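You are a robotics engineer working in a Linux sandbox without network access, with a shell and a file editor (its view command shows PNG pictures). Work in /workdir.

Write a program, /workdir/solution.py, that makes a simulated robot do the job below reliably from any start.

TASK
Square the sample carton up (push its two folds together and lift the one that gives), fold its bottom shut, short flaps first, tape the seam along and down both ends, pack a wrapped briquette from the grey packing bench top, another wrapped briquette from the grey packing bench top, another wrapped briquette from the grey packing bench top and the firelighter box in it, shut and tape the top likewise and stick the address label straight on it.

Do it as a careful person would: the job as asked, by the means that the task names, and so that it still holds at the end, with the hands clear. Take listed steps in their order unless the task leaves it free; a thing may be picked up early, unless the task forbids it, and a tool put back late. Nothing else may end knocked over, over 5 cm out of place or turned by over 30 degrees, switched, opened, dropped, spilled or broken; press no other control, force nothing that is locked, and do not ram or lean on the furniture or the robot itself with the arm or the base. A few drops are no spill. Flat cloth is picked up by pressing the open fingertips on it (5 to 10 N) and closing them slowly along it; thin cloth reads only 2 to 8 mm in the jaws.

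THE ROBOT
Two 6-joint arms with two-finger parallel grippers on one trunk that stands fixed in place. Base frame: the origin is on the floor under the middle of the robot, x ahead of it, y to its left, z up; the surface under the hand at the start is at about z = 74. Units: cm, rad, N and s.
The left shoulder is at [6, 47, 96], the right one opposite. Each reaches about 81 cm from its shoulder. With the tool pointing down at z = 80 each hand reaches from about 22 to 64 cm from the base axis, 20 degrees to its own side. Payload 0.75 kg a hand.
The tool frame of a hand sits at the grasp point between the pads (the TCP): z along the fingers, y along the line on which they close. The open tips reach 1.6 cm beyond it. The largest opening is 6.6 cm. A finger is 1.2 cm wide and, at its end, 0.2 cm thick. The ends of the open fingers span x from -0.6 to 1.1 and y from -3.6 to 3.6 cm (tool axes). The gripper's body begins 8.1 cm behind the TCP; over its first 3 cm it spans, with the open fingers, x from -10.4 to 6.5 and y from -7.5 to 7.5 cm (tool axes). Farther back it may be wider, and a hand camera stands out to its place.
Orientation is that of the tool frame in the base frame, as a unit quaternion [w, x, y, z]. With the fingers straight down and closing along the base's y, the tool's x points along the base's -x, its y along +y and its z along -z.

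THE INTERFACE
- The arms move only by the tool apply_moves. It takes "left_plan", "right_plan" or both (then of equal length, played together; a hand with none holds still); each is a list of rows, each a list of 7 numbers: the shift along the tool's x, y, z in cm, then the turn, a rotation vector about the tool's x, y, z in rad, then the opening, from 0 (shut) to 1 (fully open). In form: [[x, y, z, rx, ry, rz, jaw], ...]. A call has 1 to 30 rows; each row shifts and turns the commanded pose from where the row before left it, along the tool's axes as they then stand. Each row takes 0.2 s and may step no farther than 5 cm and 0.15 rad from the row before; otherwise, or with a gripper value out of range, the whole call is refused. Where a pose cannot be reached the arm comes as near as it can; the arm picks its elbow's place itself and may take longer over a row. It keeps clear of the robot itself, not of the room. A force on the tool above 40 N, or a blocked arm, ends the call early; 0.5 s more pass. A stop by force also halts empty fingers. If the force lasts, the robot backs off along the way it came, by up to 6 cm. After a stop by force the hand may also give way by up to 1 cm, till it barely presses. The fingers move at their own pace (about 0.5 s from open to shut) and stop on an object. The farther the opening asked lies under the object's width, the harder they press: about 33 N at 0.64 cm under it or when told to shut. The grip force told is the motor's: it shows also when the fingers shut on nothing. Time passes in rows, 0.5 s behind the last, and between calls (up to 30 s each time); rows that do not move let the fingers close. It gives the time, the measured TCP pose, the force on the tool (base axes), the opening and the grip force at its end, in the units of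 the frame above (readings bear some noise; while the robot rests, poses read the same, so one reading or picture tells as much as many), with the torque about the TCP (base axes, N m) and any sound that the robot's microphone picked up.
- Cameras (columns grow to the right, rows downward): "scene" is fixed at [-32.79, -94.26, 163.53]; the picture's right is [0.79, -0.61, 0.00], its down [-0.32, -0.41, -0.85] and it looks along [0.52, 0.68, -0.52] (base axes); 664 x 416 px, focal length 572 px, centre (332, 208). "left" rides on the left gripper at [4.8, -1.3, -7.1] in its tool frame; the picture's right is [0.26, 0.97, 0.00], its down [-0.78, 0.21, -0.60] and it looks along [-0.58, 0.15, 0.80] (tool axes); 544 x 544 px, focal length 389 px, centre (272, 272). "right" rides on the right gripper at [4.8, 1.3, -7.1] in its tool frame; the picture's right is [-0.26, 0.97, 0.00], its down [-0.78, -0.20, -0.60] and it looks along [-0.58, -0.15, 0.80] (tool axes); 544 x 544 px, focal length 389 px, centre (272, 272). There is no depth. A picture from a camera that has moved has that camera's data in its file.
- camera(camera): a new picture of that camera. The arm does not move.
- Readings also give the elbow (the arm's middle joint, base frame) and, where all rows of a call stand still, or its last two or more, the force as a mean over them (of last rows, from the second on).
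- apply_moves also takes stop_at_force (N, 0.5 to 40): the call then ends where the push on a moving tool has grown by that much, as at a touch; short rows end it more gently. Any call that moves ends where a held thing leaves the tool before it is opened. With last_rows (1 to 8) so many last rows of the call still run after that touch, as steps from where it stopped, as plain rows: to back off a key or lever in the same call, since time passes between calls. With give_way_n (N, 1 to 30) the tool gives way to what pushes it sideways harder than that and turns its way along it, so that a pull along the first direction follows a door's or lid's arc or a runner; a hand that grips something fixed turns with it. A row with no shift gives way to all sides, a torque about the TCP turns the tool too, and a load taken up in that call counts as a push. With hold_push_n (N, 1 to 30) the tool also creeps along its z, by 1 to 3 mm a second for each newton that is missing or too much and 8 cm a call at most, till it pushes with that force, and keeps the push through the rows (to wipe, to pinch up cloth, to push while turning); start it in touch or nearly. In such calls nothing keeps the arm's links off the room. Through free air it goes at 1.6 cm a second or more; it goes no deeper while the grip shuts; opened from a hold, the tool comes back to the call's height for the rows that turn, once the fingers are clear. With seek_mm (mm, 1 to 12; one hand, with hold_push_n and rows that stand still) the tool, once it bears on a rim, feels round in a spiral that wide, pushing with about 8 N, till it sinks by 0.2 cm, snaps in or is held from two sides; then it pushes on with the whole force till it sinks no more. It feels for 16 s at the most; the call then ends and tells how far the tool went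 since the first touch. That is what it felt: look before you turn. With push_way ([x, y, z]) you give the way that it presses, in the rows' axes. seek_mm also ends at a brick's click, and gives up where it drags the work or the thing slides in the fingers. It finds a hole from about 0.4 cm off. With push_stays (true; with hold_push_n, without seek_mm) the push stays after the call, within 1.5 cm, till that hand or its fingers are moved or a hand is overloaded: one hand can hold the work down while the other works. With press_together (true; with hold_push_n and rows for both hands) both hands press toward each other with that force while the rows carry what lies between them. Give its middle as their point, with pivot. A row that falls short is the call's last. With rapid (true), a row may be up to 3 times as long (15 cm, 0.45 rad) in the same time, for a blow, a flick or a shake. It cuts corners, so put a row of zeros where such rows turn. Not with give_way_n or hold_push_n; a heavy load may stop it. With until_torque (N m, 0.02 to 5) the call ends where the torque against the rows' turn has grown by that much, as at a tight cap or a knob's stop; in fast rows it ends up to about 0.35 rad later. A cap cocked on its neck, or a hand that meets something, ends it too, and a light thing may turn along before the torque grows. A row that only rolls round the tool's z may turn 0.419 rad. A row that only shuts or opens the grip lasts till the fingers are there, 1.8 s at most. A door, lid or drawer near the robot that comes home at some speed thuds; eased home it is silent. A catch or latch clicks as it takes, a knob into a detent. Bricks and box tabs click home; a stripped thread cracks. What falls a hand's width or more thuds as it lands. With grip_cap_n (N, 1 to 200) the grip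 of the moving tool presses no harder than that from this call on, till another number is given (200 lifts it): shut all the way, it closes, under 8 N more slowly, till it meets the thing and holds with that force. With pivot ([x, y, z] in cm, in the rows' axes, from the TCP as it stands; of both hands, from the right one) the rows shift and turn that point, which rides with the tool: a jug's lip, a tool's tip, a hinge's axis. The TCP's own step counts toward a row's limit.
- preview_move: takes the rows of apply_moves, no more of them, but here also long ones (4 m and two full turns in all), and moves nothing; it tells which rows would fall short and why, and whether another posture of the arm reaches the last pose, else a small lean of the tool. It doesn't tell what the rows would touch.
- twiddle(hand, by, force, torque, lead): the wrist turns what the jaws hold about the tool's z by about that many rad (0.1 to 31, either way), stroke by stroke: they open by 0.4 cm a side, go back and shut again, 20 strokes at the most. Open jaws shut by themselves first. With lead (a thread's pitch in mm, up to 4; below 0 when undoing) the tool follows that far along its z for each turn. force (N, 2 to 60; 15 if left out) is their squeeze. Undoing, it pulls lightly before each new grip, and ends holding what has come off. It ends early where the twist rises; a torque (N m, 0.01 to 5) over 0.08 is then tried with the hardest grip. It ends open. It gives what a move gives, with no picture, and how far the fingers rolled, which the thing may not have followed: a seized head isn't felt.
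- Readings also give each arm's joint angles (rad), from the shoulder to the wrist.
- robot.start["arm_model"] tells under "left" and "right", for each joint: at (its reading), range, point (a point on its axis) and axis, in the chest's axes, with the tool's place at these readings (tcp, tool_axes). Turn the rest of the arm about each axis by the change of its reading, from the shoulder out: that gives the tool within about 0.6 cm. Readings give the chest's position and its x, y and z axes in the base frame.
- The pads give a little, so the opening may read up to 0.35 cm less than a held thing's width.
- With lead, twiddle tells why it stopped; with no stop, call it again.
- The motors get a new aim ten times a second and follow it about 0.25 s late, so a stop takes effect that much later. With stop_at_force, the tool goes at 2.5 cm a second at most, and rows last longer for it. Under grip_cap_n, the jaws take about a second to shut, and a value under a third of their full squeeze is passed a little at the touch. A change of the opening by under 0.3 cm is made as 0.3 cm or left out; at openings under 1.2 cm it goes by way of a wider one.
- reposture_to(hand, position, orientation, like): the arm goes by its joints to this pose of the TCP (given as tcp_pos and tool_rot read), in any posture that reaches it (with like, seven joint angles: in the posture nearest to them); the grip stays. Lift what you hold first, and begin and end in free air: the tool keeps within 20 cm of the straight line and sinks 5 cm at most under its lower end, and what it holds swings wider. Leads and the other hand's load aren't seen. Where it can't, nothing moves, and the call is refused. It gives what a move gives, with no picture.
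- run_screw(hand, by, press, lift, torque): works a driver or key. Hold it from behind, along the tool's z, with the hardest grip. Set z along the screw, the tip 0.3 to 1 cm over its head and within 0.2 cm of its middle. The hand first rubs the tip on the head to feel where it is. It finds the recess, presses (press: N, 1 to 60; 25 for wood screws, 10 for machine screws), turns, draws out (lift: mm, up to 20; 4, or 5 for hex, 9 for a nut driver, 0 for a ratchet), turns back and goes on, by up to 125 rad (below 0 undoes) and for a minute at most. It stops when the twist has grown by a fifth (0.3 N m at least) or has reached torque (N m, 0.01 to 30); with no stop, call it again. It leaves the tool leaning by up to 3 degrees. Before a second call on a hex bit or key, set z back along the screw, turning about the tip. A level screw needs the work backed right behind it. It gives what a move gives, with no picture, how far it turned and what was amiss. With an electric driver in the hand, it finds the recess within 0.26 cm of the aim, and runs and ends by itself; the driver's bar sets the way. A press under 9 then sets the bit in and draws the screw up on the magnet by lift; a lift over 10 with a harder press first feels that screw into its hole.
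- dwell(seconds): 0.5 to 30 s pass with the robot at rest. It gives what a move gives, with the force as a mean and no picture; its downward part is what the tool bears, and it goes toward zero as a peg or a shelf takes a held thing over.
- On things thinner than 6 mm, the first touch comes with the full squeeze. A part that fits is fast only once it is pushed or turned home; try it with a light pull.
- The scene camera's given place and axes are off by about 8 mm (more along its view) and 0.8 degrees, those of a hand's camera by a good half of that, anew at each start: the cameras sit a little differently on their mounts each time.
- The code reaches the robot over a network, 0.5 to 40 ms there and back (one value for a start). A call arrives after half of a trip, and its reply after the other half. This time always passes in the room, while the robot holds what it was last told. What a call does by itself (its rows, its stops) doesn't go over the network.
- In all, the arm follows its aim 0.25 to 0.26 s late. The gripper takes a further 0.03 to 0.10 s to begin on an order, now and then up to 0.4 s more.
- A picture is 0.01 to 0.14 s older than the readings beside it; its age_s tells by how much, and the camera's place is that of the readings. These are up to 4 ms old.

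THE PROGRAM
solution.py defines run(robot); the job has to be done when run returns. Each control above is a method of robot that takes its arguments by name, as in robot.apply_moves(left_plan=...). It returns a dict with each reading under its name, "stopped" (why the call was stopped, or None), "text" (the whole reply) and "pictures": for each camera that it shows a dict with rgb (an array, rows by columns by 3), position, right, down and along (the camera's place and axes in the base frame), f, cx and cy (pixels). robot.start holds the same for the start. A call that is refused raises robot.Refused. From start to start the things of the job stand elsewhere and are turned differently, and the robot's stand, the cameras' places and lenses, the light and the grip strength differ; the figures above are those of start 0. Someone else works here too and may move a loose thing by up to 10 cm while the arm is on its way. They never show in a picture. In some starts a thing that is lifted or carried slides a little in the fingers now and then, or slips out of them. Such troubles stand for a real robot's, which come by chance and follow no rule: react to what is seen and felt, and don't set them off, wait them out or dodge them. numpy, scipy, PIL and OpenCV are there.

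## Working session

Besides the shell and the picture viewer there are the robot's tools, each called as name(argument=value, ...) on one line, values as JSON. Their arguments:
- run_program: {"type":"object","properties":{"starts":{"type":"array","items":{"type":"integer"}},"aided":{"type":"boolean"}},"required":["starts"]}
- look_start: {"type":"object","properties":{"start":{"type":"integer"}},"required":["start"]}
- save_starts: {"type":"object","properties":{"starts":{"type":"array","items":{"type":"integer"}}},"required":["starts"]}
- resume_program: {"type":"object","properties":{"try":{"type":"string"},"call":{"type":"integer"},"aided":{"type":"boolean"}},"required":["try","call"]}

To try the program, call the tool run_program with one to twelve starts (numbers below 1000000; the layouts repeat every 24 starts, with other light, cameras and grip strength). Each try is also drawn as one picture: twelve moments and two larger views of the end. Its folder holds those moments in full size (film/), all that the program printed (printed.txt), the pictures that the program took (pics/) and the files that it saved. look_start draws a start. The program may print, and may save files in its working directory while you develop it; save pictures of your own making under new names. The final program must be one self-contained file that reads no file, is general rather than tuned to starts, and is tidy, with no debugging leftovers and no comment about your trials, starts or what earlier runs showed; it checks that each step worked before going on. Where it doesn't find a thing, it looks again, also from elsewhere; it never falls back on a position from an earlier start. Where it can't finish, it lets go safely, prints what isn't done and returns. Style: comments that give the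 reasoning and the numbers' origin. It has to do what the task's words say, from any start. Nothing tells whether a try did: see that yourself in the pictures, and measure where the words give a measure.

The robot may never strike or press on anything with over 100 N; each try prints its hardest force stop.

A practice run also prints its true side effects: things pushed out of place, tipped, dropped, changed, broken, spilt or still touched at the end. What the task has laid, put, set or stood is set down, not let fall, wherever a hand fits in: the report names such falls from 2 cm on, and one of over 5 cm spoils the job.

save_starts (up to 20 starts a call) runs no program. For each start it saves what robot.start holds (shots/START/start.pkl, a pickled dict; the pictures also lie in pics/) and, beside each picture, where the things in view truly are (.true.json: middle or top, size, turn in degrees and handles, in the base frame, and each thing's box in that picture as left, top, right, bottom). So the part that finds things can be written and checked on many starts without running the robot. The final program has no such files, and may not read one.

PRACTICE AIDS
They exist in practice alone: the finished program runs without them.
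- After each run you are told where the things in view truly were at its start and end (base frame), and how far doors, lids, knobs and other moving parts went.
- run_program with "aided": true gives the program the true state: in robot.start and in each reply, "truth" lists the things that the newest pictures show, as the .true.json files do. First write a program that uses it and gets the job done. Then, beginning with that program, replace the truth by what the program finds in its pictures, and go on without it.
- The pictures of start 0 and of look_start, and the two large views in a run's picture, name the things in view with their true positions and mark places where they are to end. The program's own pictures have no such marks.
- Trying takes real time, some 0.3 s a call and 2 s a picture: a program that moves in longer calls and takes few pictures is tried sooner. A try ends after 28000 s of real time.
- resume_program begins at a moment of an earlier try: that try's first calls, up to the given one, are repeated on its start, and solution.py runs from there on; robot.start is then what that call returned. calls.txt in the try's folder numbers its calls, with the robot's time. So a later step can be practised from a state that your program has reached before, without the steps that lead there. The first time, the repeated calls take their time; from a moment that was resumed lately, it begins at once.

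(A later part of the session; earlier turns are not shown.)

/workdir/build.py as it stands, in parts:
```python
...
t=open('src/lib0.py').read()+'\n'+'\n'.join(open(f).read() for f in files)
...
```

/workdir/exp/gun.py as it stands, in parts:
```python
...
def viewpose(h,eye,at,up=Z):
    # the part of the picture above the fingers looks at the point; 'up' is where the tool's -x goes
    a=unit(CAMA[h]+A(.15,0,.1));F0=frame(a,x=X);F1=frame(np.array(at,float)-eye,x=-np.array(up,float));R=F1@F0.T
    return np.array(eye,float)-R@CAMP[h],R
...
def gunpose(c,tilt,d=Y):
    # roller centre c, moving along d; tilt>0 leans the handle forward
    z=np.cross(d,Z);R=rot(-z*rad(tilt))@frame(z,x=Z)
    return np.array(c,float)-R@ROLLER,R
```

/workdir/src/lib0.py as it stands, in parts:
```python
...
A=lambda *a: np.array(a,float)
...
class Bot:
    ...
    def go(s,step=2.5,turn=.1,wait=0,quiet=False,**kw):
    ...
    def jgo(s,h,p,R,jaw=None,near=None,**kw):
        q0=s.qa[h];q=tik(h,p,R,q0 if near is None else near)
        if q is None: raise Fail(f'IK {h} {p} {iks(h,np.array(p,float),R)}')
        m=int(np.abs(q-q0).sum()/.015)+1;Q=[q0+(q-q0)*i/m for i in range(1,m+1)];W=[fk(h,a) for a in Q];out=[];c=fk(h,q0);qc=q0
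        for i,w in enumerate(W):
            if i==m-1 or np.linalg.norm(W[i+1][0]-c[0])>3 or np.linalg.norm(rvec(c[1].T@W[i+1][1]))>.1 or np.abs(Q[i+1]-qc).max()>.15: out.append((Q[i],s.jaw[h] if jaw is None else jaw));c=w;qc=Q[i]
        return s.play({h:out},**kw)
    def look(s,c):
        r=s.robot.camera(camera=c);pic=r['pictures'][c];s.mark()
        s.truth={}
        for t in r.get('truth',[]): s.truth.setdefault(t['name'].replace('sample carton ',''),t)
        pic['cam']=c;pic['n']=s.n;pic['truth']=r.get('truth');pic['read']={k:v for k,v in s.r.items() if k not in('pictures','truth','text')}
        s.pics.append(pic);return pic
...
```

run_program(starts=[18], aided=true)

```text
start 18: the program crashed; ended at 22 s after 17 calls; force stops 0; side effects: order gun is still touched; picture: runs/011_start18/film.png
truly, at the start (base frame, cm): wrapped briquette middle [27.0, -18.9, 75.9], turned 2.0 degrees; sample carton inside top [30.0, 21.5, 81.8], turned -90.0 degrees; wrapped briquette middle [27.0, -26.3, 75.9], turned 4.0 degrees; wrapped briquette middle [27.0, -11.5, 75.9], turned 0.0 degrees; firelighter box middle [46.0, -27.4, 75.5], turned 174.0 degrees; address label middle [44.5, -14.5, 81.5], turned -90.0 degrees; sample carton left wall middle [34.5, 25.0, 74.8], turned to 2.0 degrees (shut 90.0, open 0.0); sample carton left top flap middle [43.0, 25.0, 74.8], turned to 0.0 degrees (shut 90.0, open 0.0); sample carton front top flap middle [43.4, 21.5, 74.2], turned to 0.0 degrees (shut 90.0, open 0.0); sample carton back wall middle [34.5, 6.5, 75.1], turned to 178.0 degrees (shut 90.0, open 0.0); sample carton back top flap middle [43.4, 6.5, 75.1], turned to 0.0 degrees (shut 90.0, open 0.0); sample carton left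 bottom flap middle [26.0, 25.0, 74.8], turned to 0.0 degrees (shut 90.0, open 0.0); sample carton front bottom flap middle [25.6, 21.5, 74.2], turned to 0.0 degrees (shut 90.0, open 0.0); sample carton right wall middle [34.5, 3.0, 74.4], turned to 2.0 degrees (shut 90.0, open 0.0); sample carton back bottom flap middle [25.6, 6.5, 75.1], turned to 0.0 degrees (shut 90.0, open 0.0); label feeder middle [47.1, -14.5, 77.7], turned -90.0 degrees
truly, at the end (base frame, cm): sample carton middle [34.5, 21.5, 74.2], turned -90.0 degrees; wrapped briquette middle [27.0, -18.9, 75.9], turned 2.0 degrees; sample carton inside top [30.0, 21.5, 81.8], turned -90.0 degrees; wrapped briquette middle [27.0, -26.3, 75.9], turned 4.0 degrees; wrapped briquette middle [27.0, -11.5, 75.9], turned 0.0 degrees; firelighter box middle [46.0, -27.4, 75.5], turned 174.0 degrees; address label middle [44.5, -14.5, 81.5], turned -90.0 degrees; red tape gun middle [38.1, 37.6, 107.5], turned 10.0 degrees; sample carton back wall middle [34.5, 6.5, 75.1], turned to 178.0 degrees (shut 90.0, open 0.0); sample carton back top flap middle [43.4, 6.5, 75.1], turned to 0.0 degrees (shut 90.0, open 0.0); label feeder middle [47.1, -14.5, 77.7], turned -90.0 degrees; sample carton back bottom flap middle [25.6, 6.5, 75.1], turned to 0.0 degrees (shut 90.0, open 0.0); sample carton front top flap middle [43.4, 21.5, 74.2], turned to 0.0 degrees (shut 90.0, open 0.0); sample carton left wall middle [34.5, 25.0, 74.8], turned to 2.0 degrees (shut 90.0, open 0.0); sample carton left top flap middle [43.0, 25.0, 74.8], turned to 0.0 degrees (shut 90.0, open 0.0); sample carton front bottom flap middle [25.6, 21.5, 74.2], turned to 0.0 degrees (shut 90.0, open 0.0)
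truly, parts that move: sample carton left wall turns from 90 (shut) to 0 (open) degrees: 2 at the start, 2 to 2 on the way, 2 at the end; sample carton left top flap turns from 90 (shut) to 0 (open) degrees: 0 at the start, 0 to 0 on the way, 0 at the end; sample carton front top flap turns from 90 (shut) to 0 (open) degrees: 0 at the start, 0 to 0 on the way, 0 at the end; sample carton back wall turns from 90 (shut) to 0 (open) degrees: 178 at the start, 178 to 178 on the way, 178 at the end; sample carton back top flap turns from 90 (shut) to 0 (open) degrees: 0 at the start, 0 to 0 on the way, 0 at the end; sample carton left bottom flap turns from 90 (shut) to 0 (open) degrees: 0 at the start, 0 to 0 on the way, 0 at the end; sample carton front bottom flap turns from 90 (shut) to 0 (open) degrees: 0 at the start, 0 to 0 on the way, 0 at the end; sample carton right wall turns from 90 (shut) to 0 (open) degrees: 2 at the start, 2 to 2 on the way, 2 at the end
#1 repost left [ 0.    0.    0.   -0.11  0.    0.  ]
#2 repost right [0.   0.   0.   0.06 0.   0.  ]
#3 l [38.1 45.5 98.3] d [-0.  0.  0.] r0.3 F [-5. -1. -2.] g 6.6  
#5 l [50.3 45.6 82.3] d [-0.1  0.1  0.3] r0.3 F [-5. -0.  1.] g 6.6  
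#7 l [42.4 44.2 86.3] d [-0.1  0.  -0.1] r0.3 F [ 4.  0. -1.] g 6.6  
#9 l [31.9 44.5 76.9] d [-0.2  0.   0. ] r0.2 F [ 1. -0.  2.] g 4.6  
#11 l [31.9 44.5 76.9] d [-0.2  0.  -0. ] r0.2 F [ 0. -0.  3.] g 2.16  
#13 l [31.9 44.5 91.9] d [-0.3  0.  -0.3] r1.0 F [-0. -1. -7.] g 2.16  
{'name': 'red tape gun', 'centre': [35.7, 47.0, 91.5], 'size': [30.7, 12.5, 5.8], 'yaw': 10.0, 'tilt': 2, 'foot_top_z': [88.1, 94.8], 'handles': [[26.8, 43.7, 91.7]]}
#15 r [38.4  0.  97.1] d [0.1 0.  0.5] r0.1 F [-4. -3. -0.] g 6.6  
#16 l [ 34.  35. 108.] d [-0.1 -0.  -0.3] r0.8 F [-3.  3. -6.] g 2.16  
{'name': 'red tape gun', 'centre': [38.1, 37.6, 107.5], 'size': [30.7, 12.5, 5.8], 'yaw': 10.0, 'tilt': 2, 'foot_top_z': [104.0, 111.1], 'handles': [[29.2, 34.2, 107.9]]}
Traceback (most recent call last):
  File "solution.py", line 154, in run
    try: main(b)
         ~~~~^^^
  File "solution.py", line 182, in main
    b.go(left=gunpose([34.5,12,82],0),turn=.06);b.look('right');print(b.truth.get('red tape gun'),b.q('left'));b.look('left')
    ~~~~^^^^^^^^^^^^^^^^^^^^^^^^^^^^^^^^^^^^^^^
  File "solution.py", line 127, in go
    if q is None or np.abs(q-Q[h]).max()>1.2: raise Fail(f'IK {h} {k} {i} {tg[h][0]} {Q[h]} {q}')
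                                              ^^^^^^^^^^^^^^^^^^^^^^^^^^^^^^^^^^^^^^^^^^^^^^^^^^^
<run_path>.Fail: IK left 0 30 [ 34.5    8.65 100.5 ] [ 0.73 -0.39  2.43  2.07  0.05  0.2 ] [ 0.78 -0.37  2.45  0.09 -0.11  2.24]
```

```bash
cd /workdir && ls -la . exp src runs && cat src/lib0.py
```

```text
.:
total 76
drwxr-xr-x  9 agent agent  4096 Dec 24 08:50 .
drwxr-xr-x 22 root  root   4096 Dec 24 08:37 ..
-rw-r--r--  1 agent agent   452 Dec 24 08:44 build.py
-rw-r--r--  1 agent agent  3044 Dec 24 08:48 calfit.py
-rw-r--r--  1 agent agent  1958 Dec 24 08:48 calfit2.py
-rw-r--r--  1 agent agent   973 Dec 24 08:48 dev.py
drwxr-xr-x  2 agent agent  4096 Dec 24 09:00 exp
-rw-r--r--  1 agent agent   820 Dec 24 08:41 mont.py
drwxr-xr-x  2 agent agent  4096 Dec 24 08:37 pics
drwxr-xr-x 13 agent agent  4096 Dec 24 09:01 runs
-rw-r--r--  1 agent agent  1296 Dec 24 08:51 servo.py
drwxr-xr-x 26 agent agent  4096 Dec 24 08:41 shots
-rw-r--r--  1 agent agent   623 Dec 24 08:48 show.py
-rw-r--r--  1 agent agent 10323 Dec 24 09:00 solution.py
drwxr-xr-x  2 agent agent  4096 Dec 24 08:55 src
drwxr-xr-x  3 agent agent  4096 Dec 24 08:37 start0
drwxr-xr-x  2 agent agent  4096 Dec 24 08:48 tmp

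exp:
total 28
drwxr-xr-x 2 agent agent 4096 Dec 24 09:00 .
drwxr-xr-x 9 agent agent 4096 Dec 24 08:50 ..
-rw-r--r-- 1 agent agent 1360 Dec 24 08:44 cal.py
-rw-r--r-- 1 agent agent  639 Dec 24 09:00 gun.py
-rw-r--r-- 1 agent agent 1181 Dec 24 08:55 sq.py
-rw-r--r-- 1 agent agent 1127 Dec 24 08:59 sq2.py
-rw-r--r-- 1 agent agent 1250 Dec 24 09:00 t1.py

runs:
total 52
drwxr-xr-x 13 agent agent 4096 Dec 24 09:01 .
drwxr-xr-x  9 agent agent 4096 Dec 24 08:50 ..
drwxr-xr-x  4 agent agent 4096 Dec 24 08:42 003_start11
drwxr-xr-x  4 agent agent 4096 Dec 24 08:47 004_start10
drwxr-xr-x  4 agent agent 4096 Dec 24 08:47 004_start13
drwxr-xr-x  4 agent agent 4096 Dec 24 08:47 004_start18
drwxr-xr-x  4 agent agent 4096 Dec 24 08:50 005_start18
drwxr-xr-x  4 agent agent 4096 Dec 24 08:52 006_start18
drwxr-xr-x  4 agent agent 4096 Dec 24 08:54 007_start18
drwxr-xr-x  4 agent agent 4096 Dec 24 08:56 008_start18
drwxr-xr-x  4 agent agent 4096 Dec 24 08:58 009_start18
drwxr-xr-x  4 agent agent 4096 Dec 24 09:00 010_start18
drwxr-xr-x  4 agent agent 4096 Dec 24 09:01 011_start18

src:
total 20
drwxr-xr-x 2 agent agent 4096 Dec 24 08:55 .
drwxr-xr-x 9 agent agent 4096 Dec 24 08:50 ..
-rw-r--r-- 1 agent agent 8432 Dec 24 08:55 lib0.py
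import numpy as np, cv2, pickle, time
from scipy.spatial.transform import Rotation as Rot
from scipy.optimize import least_squares
np.set_printoptions(precision=2,suppress=True,linewidth=170)
A=lambda *a: np.array(a,float)
X,Y,Z=np.eye(3)
rad=np.radians;deg=np.degrees
HANDS=('left','right')
def unit(v):
    v=np.asarray(v,float);return v/np.linalg.norm(v)
def qR(q): return Rot.from_quat([q[1],q[2],q[3],q[0]]).as_matrix()
def rot(v): return Rot.from_rotvec(v).as_matrix()
def rvec(R): return Rot.from_matrix(R).as_rotvec()
def frame(z,y=None,x=None):
    z=unit(z)
    if y is None: y=np.cross(z,x)
    y=np.array(y,float);y=unit(y-z*(y@z))
    return np.column_stack([np.cross(y,z),y,z])
SH={'left':A(6,47,96),'right':A(6,-47,96)}
SG={'left':-1.,'right':1.}
UP,FO,HA,EO=30.585,30.0,19.97,0.1959
LO=A(-3.054,-1.815,0.035,-3.054,-1.832,-3.054);HI=A(3.054,1.2217,3.106,3.054,2.199,3.054)
def chain(h,q):
    s=SG[h];R1=rot(Z*s*q[0]);y=R1[:,1]
    e=SH[h]+R1@A(np.sin(q[1]+EO),0,np.cos(q[1]+EO))*UP
    R3=R1@rot(Y*(q[1]+q[2]-np.pi/2));w=e+R3[:,0]*FO
    R4=R3@rot(X*s*q[3]);R6=R4@rot(Y*q[4])@rot(X*s*q[5])
    R=np.column_stack([-R6[:,2],R6[:,1],R6[:,0]])
    return w+HA*R[:,2],R,np.array([SH[h],SH[h],e,w,w,w]),np.array([s*Z,y,y,s*R3[:,0],R4[:,1],s*R[:,2]])
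def fk(h,q): return chain(h,q)[:2]
def jac(h,q):
    p,R,P,Ax=chain(h,q);return np.vstack([np.cross(Ax,p-P).T,Ax.T])
def iks(h,p,R):
    s=SG[h];w=p-HA*R[:,2]-SH[h];d=np.linalg.norm(w)
    if d>UP+FO-0.02: return []
    yaw=np.arctan2(w[1],w[0]);a=np.arctan2(np.hypot(w[0],w[1]),w[2])
    b=np.arccos((UP*UP+d*d-FO*FO)/(2*UP*d));c=np.arccos((FO*FO+d*d-UP*UP)/(2*FO*d))
    q2=a-b-EO;q3=a+c-q2
    M=(rot(Z*yaw)@rot(Y*(q2+q3-np.pi/2))).T@np.column_stack([R[:,2],R[:,1],-R[:,0]])
    out=[]
    for k in(1,-1):
        out.append(A(s*yaw,q2,q3,s*np.arctan2(k*M[1,0],-k*M[2,0]),k*np.arccos(np.clip(M[0,0],-1,1)),s*np.arctan2(k*M[0,1],k*M[0,2])))
    return out
def ik(h,p,R,near=None):
    S=[q for q in iks(h,np.asarray(p,float),R) if np.all(q>LO) and np.all(q<HI)]
    if not S: return None
    return S[0] if near is None else min(S,key=lambda q:np.abs(q-near).sum())
MASS=((0.79,1),(0.32,2),(0.41,3),(0.115,4),(0.6,5))
def grav(h,q):
    p,R,P,Ax=chain(h,q);w=P[3];e=P[2];s=P[0]
    C=(s+(e-s)*.68,e+(w-e)*.35,e+(w-e)*.84,w+R[:,2]*4.7,w+R[:,2]*11);g=np.zeros(6)
    for (m,k),c in zip(MASS,C):
        d=c-P[:k+1];g[:k+1]+=m*.0981*(d[:,0]*Ax[:k+1,1]-d[:,1]*Ax[:k+1,0])
    return g
FRIC=rad([.12,.53,.42,.18,.18,.15]);SAG=rad([0,.15,.13,.5,.3,0])
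CAL={h:(np.zeros(6),np.zeros(3)) for h in HANDS}
def usecal(st):
    C={18:(([.12,.1,-.3,.07,.72,2.3],[.14,.03,-.18]),([.39,.06,.18,-1.08,-.07,1.4],[.13,-.1,-.18]))}[st]
    for h,c in zip(HANDS,C): CAL[h]=(rad(c[0]),np.array(c[1]))
def tfk(h,q):
    p,R=fk(h,q+CAL[h][0]);return p+CAL[h][1],R
def tiks(h,p,R,m=.02):
    S=[q-CAL[h][0] for q in iks(h,np.asarray(p,float)-CAL[h][1],R)]
    return [q for q in S if np.all(q>LO+m) and np.all(q<HI-m)]
def tik(h,p,R,near):
    S=tiks(h,p,R)
    return min(S,key=lambda q:np.abs(q-near).sum()) if S else None
class Fail(Exception): pass
class Bot:
    def __init__(s,robot,state=None):
        s.robot=robot;s.r=robot.start;s.log=[];s.pics=[];s.n=0;s.states={}
        if state:
            s.n,s.qa,s.raw,s.dir,s.jaw,s.mem=state
            if 'left_tcp_pos' not in s.r: s.r=robot.dwell(seconds=0.5);s.mark()
        else:
            s.qa={h:s.q(h) for h in HANDS};s.jaw={h:1. for h in HANDS};s.mem={};s.raw={};s.dir={}
            for h in HANDS: s.repost(h,s.q(h))
    def aim(s,h): return tfk(h,s.qa[h])
    def pose(s,h): return tfk(h,s.q(h))
    def q(s,h): return np.delete(np.array(s.r[h+'_joint angles']),2)
    def force(s,h): return np.array(s.r.get(h+'_mean force',s.r[h+'_ft_force']))
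    def gap(s,h): return s.r[h+'_finger_gap']
    def mark(s):
        s.n+=1;s.states[s.n]=pickle.loads(pickle.dumps((s.n,s.qa,s.raw,s.dir,s.jaw,s.mem)))
    def save(s):
        pickle.dump(dict(log=s.log,pics=s.pics,states=s.states),open('log.pkl','wb'))
    def repost(s,h,q):
        s.qa[h]=q;s.dir[h]=np.zeros(6);qc=q-SAG*grav(h,q);p,R=s.raw[h]=fk(h,qc);x,y,z,w=Rot.from_matrix(R).as_quat()
        s.r=s.robot.reposture_to(hand=h,position=p.tolist(),orientation=[w,x,y,z],like=np.insert(qc,2,0).tolist());s.mark()
        print(f'#{s.n} repost',h,deg(s.q(h)-q))
    def play(s,paths,quiet=False,**kw):
        n=max(len(v) for v in paths.values())
        for i in range(0,n,30):
            plans={}
            for h,v in paths.items():
                v=v+[v[-1]]*(n-len(v));p,R=s.raw[h];rows=[]
                for q,j in v[i:i+30]:
                    s.dir[h]=np.clip(s.dir[h]+(q-s.qa[h])/.003,-1,1);s.qa[h]=q
                    p1,R1=fk(h,q-SAG*grav(h,q)+FRIC*s.dir[h])
                    rows.append([float(a) for a in(*(R.T@(p1-p)),*rvec(R.T@R1),j)]);p,R=p1,R1
                plans[h+'_plan']=rows;s.raw[h]=(p,R);s.jaw[h]=j
            s.r=s.robot.apply_moves(**plans,**kw)
            s.log.append((s.n+1,list(paths),dict(s.qa),dict(s.dir),{k:v for k,v in s.r.items() if k not in('pictures','truth')},kw))
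            extra={k:v for k,v in s.r.items() if not k.startswith(('left_','right_','chest')) and k not in('t','text','truth','pictures','stopped') and 'allow' not in k and 'stop' not in k}
            if not quiet or s.r['stopped'] or extra:
              for h in paths:
                p,R=s.pose(h);a,B=s.aim(h)
                print(f'#{s.n+1} {h[0]}',a.round(1),'d',(p-a).round(1),'r%.1f'%deg(np.linalg.norm(rvec(R.T@B))),'F',s.force(h).round(0),'g',s.gap(h),(s.r['stopped'] or '')[:70],extra or '')
            if s.r['stopped']:
                for h in paths: s.qa[h]=s.q(h);s.raw[h]=fk(h,s.q(h)-SAG*grav(h,s.q(h)))
            s.mark()
            if s.r['stopped']: return False
        return True
    def go(s,step=2.5,turn=.1,wait=0,quiet=False,**kw):
        W={h:kw.pop(h) for h in HANDS if h in kw};paths={h:[] for h in W}
        W={h:(w if isinstance(w,list) else [w]) for h,w in W.items()}
        cur={h:(*s.aim(h),s.jaw[h]) for h in W};Q=dict(s.qa)
        for k in range(max(len(w) for w in W.values())):
            tg={};n=1
            for h,w in W.items():
                t=tuple(w[min(k,len(w)-1)])+(None,)*3;t=[c if a is None else a for a,c in zip(t,cur[h])];t[0]=np.array(t[0],float);tg[h]=t
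                n=max(n,int(np.ceil(max(np.linalg.norm(t[0]-cur[h][0])/step,np.linalg.norm(rvec(cur[h][1].T@t[1]))/turn)-1e-6)))
            for h in W:
                p,R,_=cur[h];v=rvec(R.T@tg[h][1])
                for i in range(1,n+1):
                    q=tik(h,p+(tg[h][0]-p)*i/n,R@rot(v*i/n),Q[h])
                    if q is None or np.abs(q-Q[h]).max()>1.2: raise Fail(f'IK {h} {k} {i} {tg[h][0]} {Q[h]} {q}')
                    paths[h].append((q,tg[h][2]));Q[h]=q
            cur=tg
        for h in W: paths[h]+=[paths[h][-1]]*wait
        return s.play(paths,quiet,**kw)
    def jgo(s,h,p,R,jaw=None,near=None,**kw):
        q0=s.qa[h];q=tik(h,p,R,q0 if near is None else near)
        if q is None: raise Fail(f'IK {h} {p} {iks(h,np.array(p,float),R)}')
        m=int(np.abs(q-q0).sum()/.015)+1;Q=[q0+(q-q0)*i/m for i in range(1,m+1)];W=[fk(h,a) for a in Q];out=[];c=fk(h,q0);qc=q0
        for i,w in enumerate(W):
            if i==m-1 or np.linalg.norm(W[i+1][0]-c[0])>3 or np.linalg.norm(rvec(c[1].T@W[i+1][1]))>.1 or np.abs(Q[i+1]-qc).max()>.15: out.append((Q[i],s.jaw[h] if jaw is None else jaw));c=w;qc=Q[i]
        return s.play({h:out},**kw)
    def look(s,c):
        r=s.robot.camera(camera=c);pic=r['pictures'][c];s.mark()
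        s.truth={}
        for t in r.get('truth',[]): s.truth.setdefault(t['name'].replace('sample carton ',''),t)
        pic['cam']=c;pic['n']=s.n;pic['truth']=r.get('truth');pic['read']={k:v for k,v in s.r.items() if k not in('pictures','truth','text')}
        s.pics.append(pic);return pic
    def angles(s,*cams):
        T={} if cams else s.truth
        for c in cams: s.look(c);T.update(s.truth)
        d={''.join(w[0] for w in k.split()):t['now'] for k,t in T.items() if 'now' in t}
        w=d.pop('bw',None);w=None if w is None else 180-w;w=d.pop('lw',w);w=d.pop('rw',w)
        print('   #%d wall'%s.n,w,' '.join(f'{k}={v:g}' for k,v in sorted(d.items())),*[(t.get('centre',t.get('top')),t.get('yaw'),t.get('tilt')) for k,t in T.items() if k in('sample carton','inside')])
STATE=None
def run(robot):
    b=Bot(robot,STATE)
    try: main(b)
    finally: b.save()
```

```bash
cd /workdir && cat build.py show.py dev.py exp/gun.py exp/t1.py exp/sq2.py
```

```text
import sys,pickle,glob
# build.py exp/x.py [run call]
files=[a for a in sys.argv[1:] if a.endswith('.py')];rest=[a for a in sys.argv[1:] if not a.endswith('.py')]
t=open('src/lib0.py').read()+'\n'+'\n'.join(open(f).read() for f in files)
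if rest:
    d=glob.glob(f'runs/{int(rest[0]):03d}_*')[0]
    st=pickle.load(open(d+'/log.pkl','rb'))['states'][int(rest[1])]
    t+=f'\nSTATE=pickle.loads({pickle.dumps(st)!r})\n'
open('solution.py','w').write(t)
import sys
from dev import *
# show.py run[:start] cam cols scale [call numbers]
a=sys.argv[1].split(':');L=load(int(a[0]),'start'+a[1] if len(a)>1 else '');cams=sys.argv[2];crop=None;sel=sys.argv[5:]
if sel and sel[0].startswith('c='): crop=list(map(int,sel[0][2:].split(',')));sel=sel[1:]
def ok(n): return not sel or any((int(s.split('-')[0])<=n<=int(s.split('-')[-1])) for s in sel)
P=[p for p in L['pics'] if p['cam'][0] in cams and ok(p['n'])]
sheet([p['rgb'] if not crop else p['rgb'][crop[1]:crop[3],crop[0]:crop[2]] for p in P],int(sys.argv[3]),'a.png',float(sys.argv[4]),['%d%s'%(p['n'],p['cam'][0]) for p in P])
exec(open('/workdir/src/lib0.py').read())
import glob
from PIL import Image
def load(n,st=''): return pickle.load(open(glob.glob(f'/workdir/runs/{n:03d}_*{st}')[0]+'/log.pkl','rb'))
def camRT(p): return np.column_stack([p['right'],p['down'],p['along']]),np.array(p['position'])
def proj(P,R,t,p):
    c=(np.asarray(P,float)-t)@R;return c[...,:2]/c[...,2:]*p['f']+A(p['cx'],p['cy'])-.5
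def sheet(ims,cols,out,scale=1,labels=None):
    ims=[cv2.resize(np.ascontiguousarray(i),None,fx=scale,fy=scale,interpolation=cv2.INTER_AREA if scale<1 else cv2.INTER_CUBIC) for i in ims]
    h=max(i.shape[0] for i in ims);w=max(i.shape[1] for i in ims);rows=-(-len(ims)//cols)
    M=np.zeros((h*rows,w*cols,3),np.uint8)
    for k,i in enumerate(ims):
        if i.ndim==2: i=np.dstack([i]*3)
        if labels: cv2.putText(i,str(labels[k]),(3,14),0,.5,(0,255,0),1)
        M[k//cols*h:k//cols*h+i.shape[0],k%cols*w:k%cols*w+i.shape[1]]=i
    Image.fromarray(M).save('/workdir/tmp/'+out)
usecal(18)
CAMP={'left':A(4.8,-1.3,-7.1),'right':A(4.8,1.3,-7.1)}
CAMA={'left':unit([-.58,.15,.8]),'right':unit([-.58,-.15,.8])}
def viewpose(h,eye,at,up=Z):
    # the part of the picture above the fingers looks at the point; 'up' is where the tool's -x goes
    a=unit(CAMA[h]+A(.15,0,.1));F0=frame(a,x=X);F1=frame(np.array(at,float)-eye,x=-np.array(up,float));R=F1@F0.T
    return np.array(eye,float)-R@CAMP[h],R
GU=5.
ROLLER=A(-(23.5-GU),-3.35,0)
def gunpose(c,tilt,d=Y):
    # roller centre c, moving along d; tilt>0 leans the handle forward
    z=np.cross(d,Z);R=rot(-z*rad(tilt))@frame(z,x=Z)
    return np.array(c,float)-R@ROLLER,R
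def main(b):
    a=rad(10);u=A(np.cos(a),np.sin(a),0);v=np.cross(Z,u);H=A(27,43.6,76.9)
    b.go(left=viewpose('left',H+u*10+Z*30,H+u*10,X));b.look('left')
    b.go(left=viewpose('left',H+u*22-v*2+Z*14,H+u*22-v*2,X));b.look('left')
    b.go(left=viewpose('left',H+u*14-v*2+Z*18,H+u*14-v*2,X));b.look('left')
    R=frame(-Z,v)
    b.go(left=[(H+u*GU+Z*8,R,.7),(H+u*GU,R)],step=1.5);b.look('left')
    b.go(left=(None,None,0),wait=3);b.look('left')
    b.go(left=(H+u*GU+Z*15,),step=1.5);b.look('left');print(b.truth.get('red tape gun'))
    b.go(right=viewpose('right',A(40,-8,100),A(34,20,85)))
    b.go(left=([34,35,108],));b.look('right');print(b.truth.get('red tape gun'))
    b.go(left=gunpose([34.5,12,82],0),turn=.06);b.look('right');print(b.truth.get('red tape gun'),b.q('left'));b.look('left')
    b.go(right=viewpose('right',A(28,-14,88),A(34,12,77),X))
    for z in(78,77,76.5,76,75.5):
        b.go(left=gunpose([34.5,12,z],0),step=.5);b.look('right')
    for y in(15,20,26):
        b.go(left=gunpose([34.5,y,z],0),step=.7);b.angles('right')
    for t in(-15,-30,-45):
        b.go(left=[gunpose([34.5,y,z],t+k) for k in(10,5,0)],step=.7);b.angles('right')
    b.go(left=gunpose([34.5,y,z+6],t),step=.7);b.angles('right');b.look('scene')
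usecal(18)
def cframe(b):
    t=b.truth['inside'];a=rad(t['yaw']);ex=A(np.cos(a),np.sin(a),0);ey=np.cross(Z,ex)
    return A(*t['top'][:2],74.3)+4.5*ey+11*ex,ex,ey
def main(b):
    p,R=b.pose('right')
    b.go(right=(p+A(0,-.3,0),),left=(b.pose('left')[0]+A(0,-.2,0),),step=.5);b.angles('scene')
    b.go(right=(p+A(0,-8,-5),),step=.7);b.angles('scene')
    H,ex,ey=cframe(b);a0=b.truth['left wall']['now']
    def pr(a,r=15.):
        R=frame(-ex-Z*.85,x=-ey);return H+r*(np.cos(rad(a))*ex+np.sin(rad(a))*Z)-R[:,2]*(1.6-2.5*np.tan(rad(90-max(a,60)/2))),R,5/6.6
    b.go(right=[pr(a0,22),pr(a0,15)],step=1)
    for a in(70,45,95,70):
        b.go(right=[pr(t) for t in np.linspace(a0,a,4)],step=.7);a0=a;b.angles('scene')
    b.go(right=[pr(t,14.5) for t in np.linspace(a0,100,4)],step=.7);b.angles('scene')
    p,R=b.aim('left');b.go(left=[(p+A(0,4,3),),(p+A(0,12,15),)]);a0=100
    for a in(120,90,140,110,90):
        b.go(right=[pr(t,14.5 if a>a0 else 15) for t in np.linspace(a0,a,4)],step=.7);a0=a;b.angles('scene')
    b.go(right=pr(85,21));b.angles('scene')
    b.r=b.robot.dwell(seconds=30);b.mark();b.angles('scene')
```

View /workdir/start0/pics/000_scene.png

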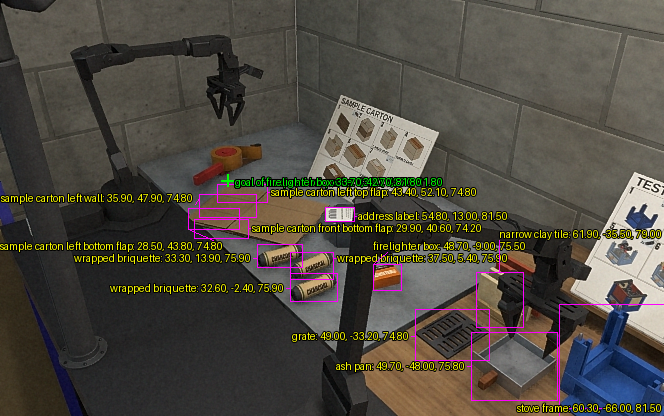

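```bash
cd /workdir && python3 show.py 11 lrs 3 0.9 && cat runs/011_start18/printed.txt | head -60
```

```text
#1 repost left [ 0.    0.    0.   -0.11  0.    0.  ]
#2 repost right [0.   0.   0.   0.06 0.   0.  ]
#3 l [38.1 45.5 98.3] d [-0.  0.  0.] r0.3 F [-5. -1. -2.] g 6.6  
#5 l [50.3 45.6 82.3] d [-0.1  0.1  0.3] r0.3 F [-5. -0.  1.] g 6.6  
#7 l [42.4 44.2 86.3] d [-0.1  0.  -0.1] r0.3 F [ 4.  0. -1.] g 6.6  
#9 l [31.9 44.5 76.9] d [-0.2  0.   0. ] r0.2 F [ 1. -0.  2.] g 4.6  
#11 l [31.9 44.5 76.9] d [-0.2  0.  -0. ] r0.2 F [ 0. -0.  3.] g 2.16  
#13 l [31.9 44.5 91.9] d [-0.3  0.  -0.3] r1.0 F [-0. -1. -7.] g 2.16  
{'name': 'red tape gun', 'centre': [35.7, 47.0, 91.5], 'size': [30.7, 12.5, 5.8], 'yaw': 10.0, 'tilt': 2, 'foot_top_z': [88.1, 94.8], 'handles': [[26.8, 43.7, 91.7]]}
#15 r [38.4  0.  97.1] d [0.1 0.  0.5] r0.1 F [-4. -3. -0.] g 6.6  
#16 l [ 34.  35. 108.] d [-0.1 -0.  -0.3] r0.8 F [-3.  3. -6.] g 2.16  
{'name': 'red tape gun', 'centre': [38.1, 37.6, 107.5], 'size': [30.7, 12.5, 5.8], 'yaw': 10.0, 'tilt': 2, 'foot_top_z': [104.0, 111.1], 'handles': [[29.2, 34.2, 107.9]]}
Traceback (most recent call last):
  File "solution.py", line 154, in run
    try: main(b)
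         ~~~~^^^
  File "solution.py", line 182, in main
    b.go(left=gunpose([34.5,12,82],0),turn=.06);b.look('right');print(b.truth.get('red tape gun'),b.q('left'));b.look('left')
    ~~~~^^^^^^^^^^^^^^^^^^^^^^^^^^^^^^^^^^^^^^^
  File "solution.py", line 127, in go
    if q is None or np.abs(q-Q[h]).max()>1.2: raise Fail(f'IK {h} {k} {i} {tg[h][0]} {Q[h]} {q}')
                                              ^^^^^^^^^^^^^^^^^^^^^^^^^^^^^^^^^^^^^^^^^^^^^^^^^^^
<run_path>.Fail: IK left 0 30 [ 34.5    8.65 100.5 ] [ 0.73 -0.39  2.43  2.07  0.05  0.2 ] [ 0.78 -0.37  2.45  0.09 -0.11  2.24]
```

View /workdir/tmp/a.png

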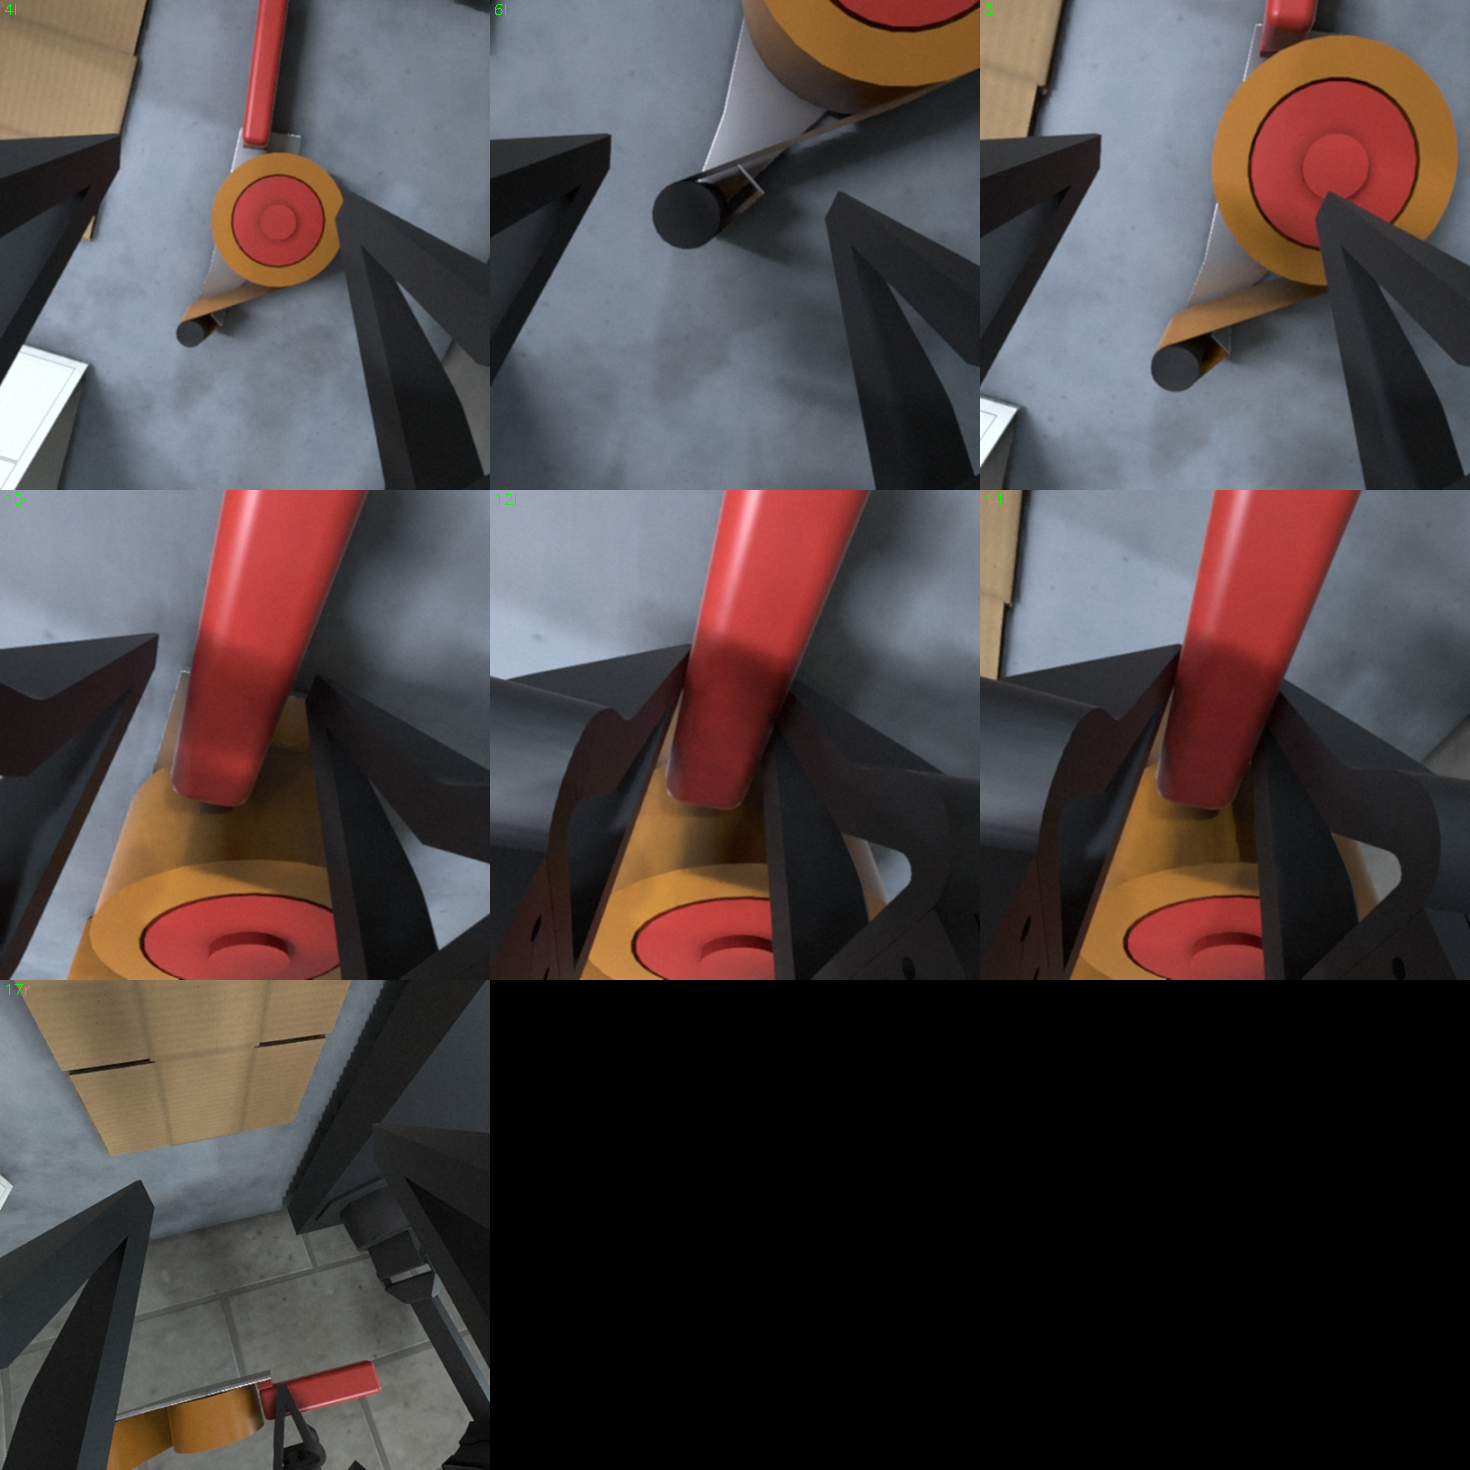

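```bash
cd /workdir && cat > exp/t2.py <<'E'
def tp(b):
    b.look('right')
    print('   ',[(k,{a:v for a,v in t.items() if a!='name' and 'box' not in a}) for k,t in b.truth.items() if 'tape' in k or k=='sample carton'])
def main(b):
    b.jgo('left',*gunpose([27,14,84],0,X));tp(b)
    b.go(right=viewpose('right',A(30,-10,90),A(33,14,76),Z*-1+X*0.01) if 0 else viewpose('right',A(33,-6,92),A(33,14,76),X));tp(b)
    for z in(78,77,76.5,76,75.5,75):
        b.go(left=gunpose([27,14,z],0,X),step=.5,wait=2);tp(b)
    for x in(30,35,40):
        b.go(left=gunpose([x,14,z],0,X),step=.7,wait=2);tp(b)
    for t in(-15,-30,-45):
        b.go(left=[gunpose([x,14,z],t+k,X) for k in(10,5,0)],step=.7,wait=2);tp(b)
    b.go(left=gunpose([x,14,z+6],t,X),step=.7,wait=2);tp(b);b.look('scene')
    print(b.r['text'])
E
python3 build.py exp/gun.py exp/t2.py 11 17
```

```text
(no output)
```

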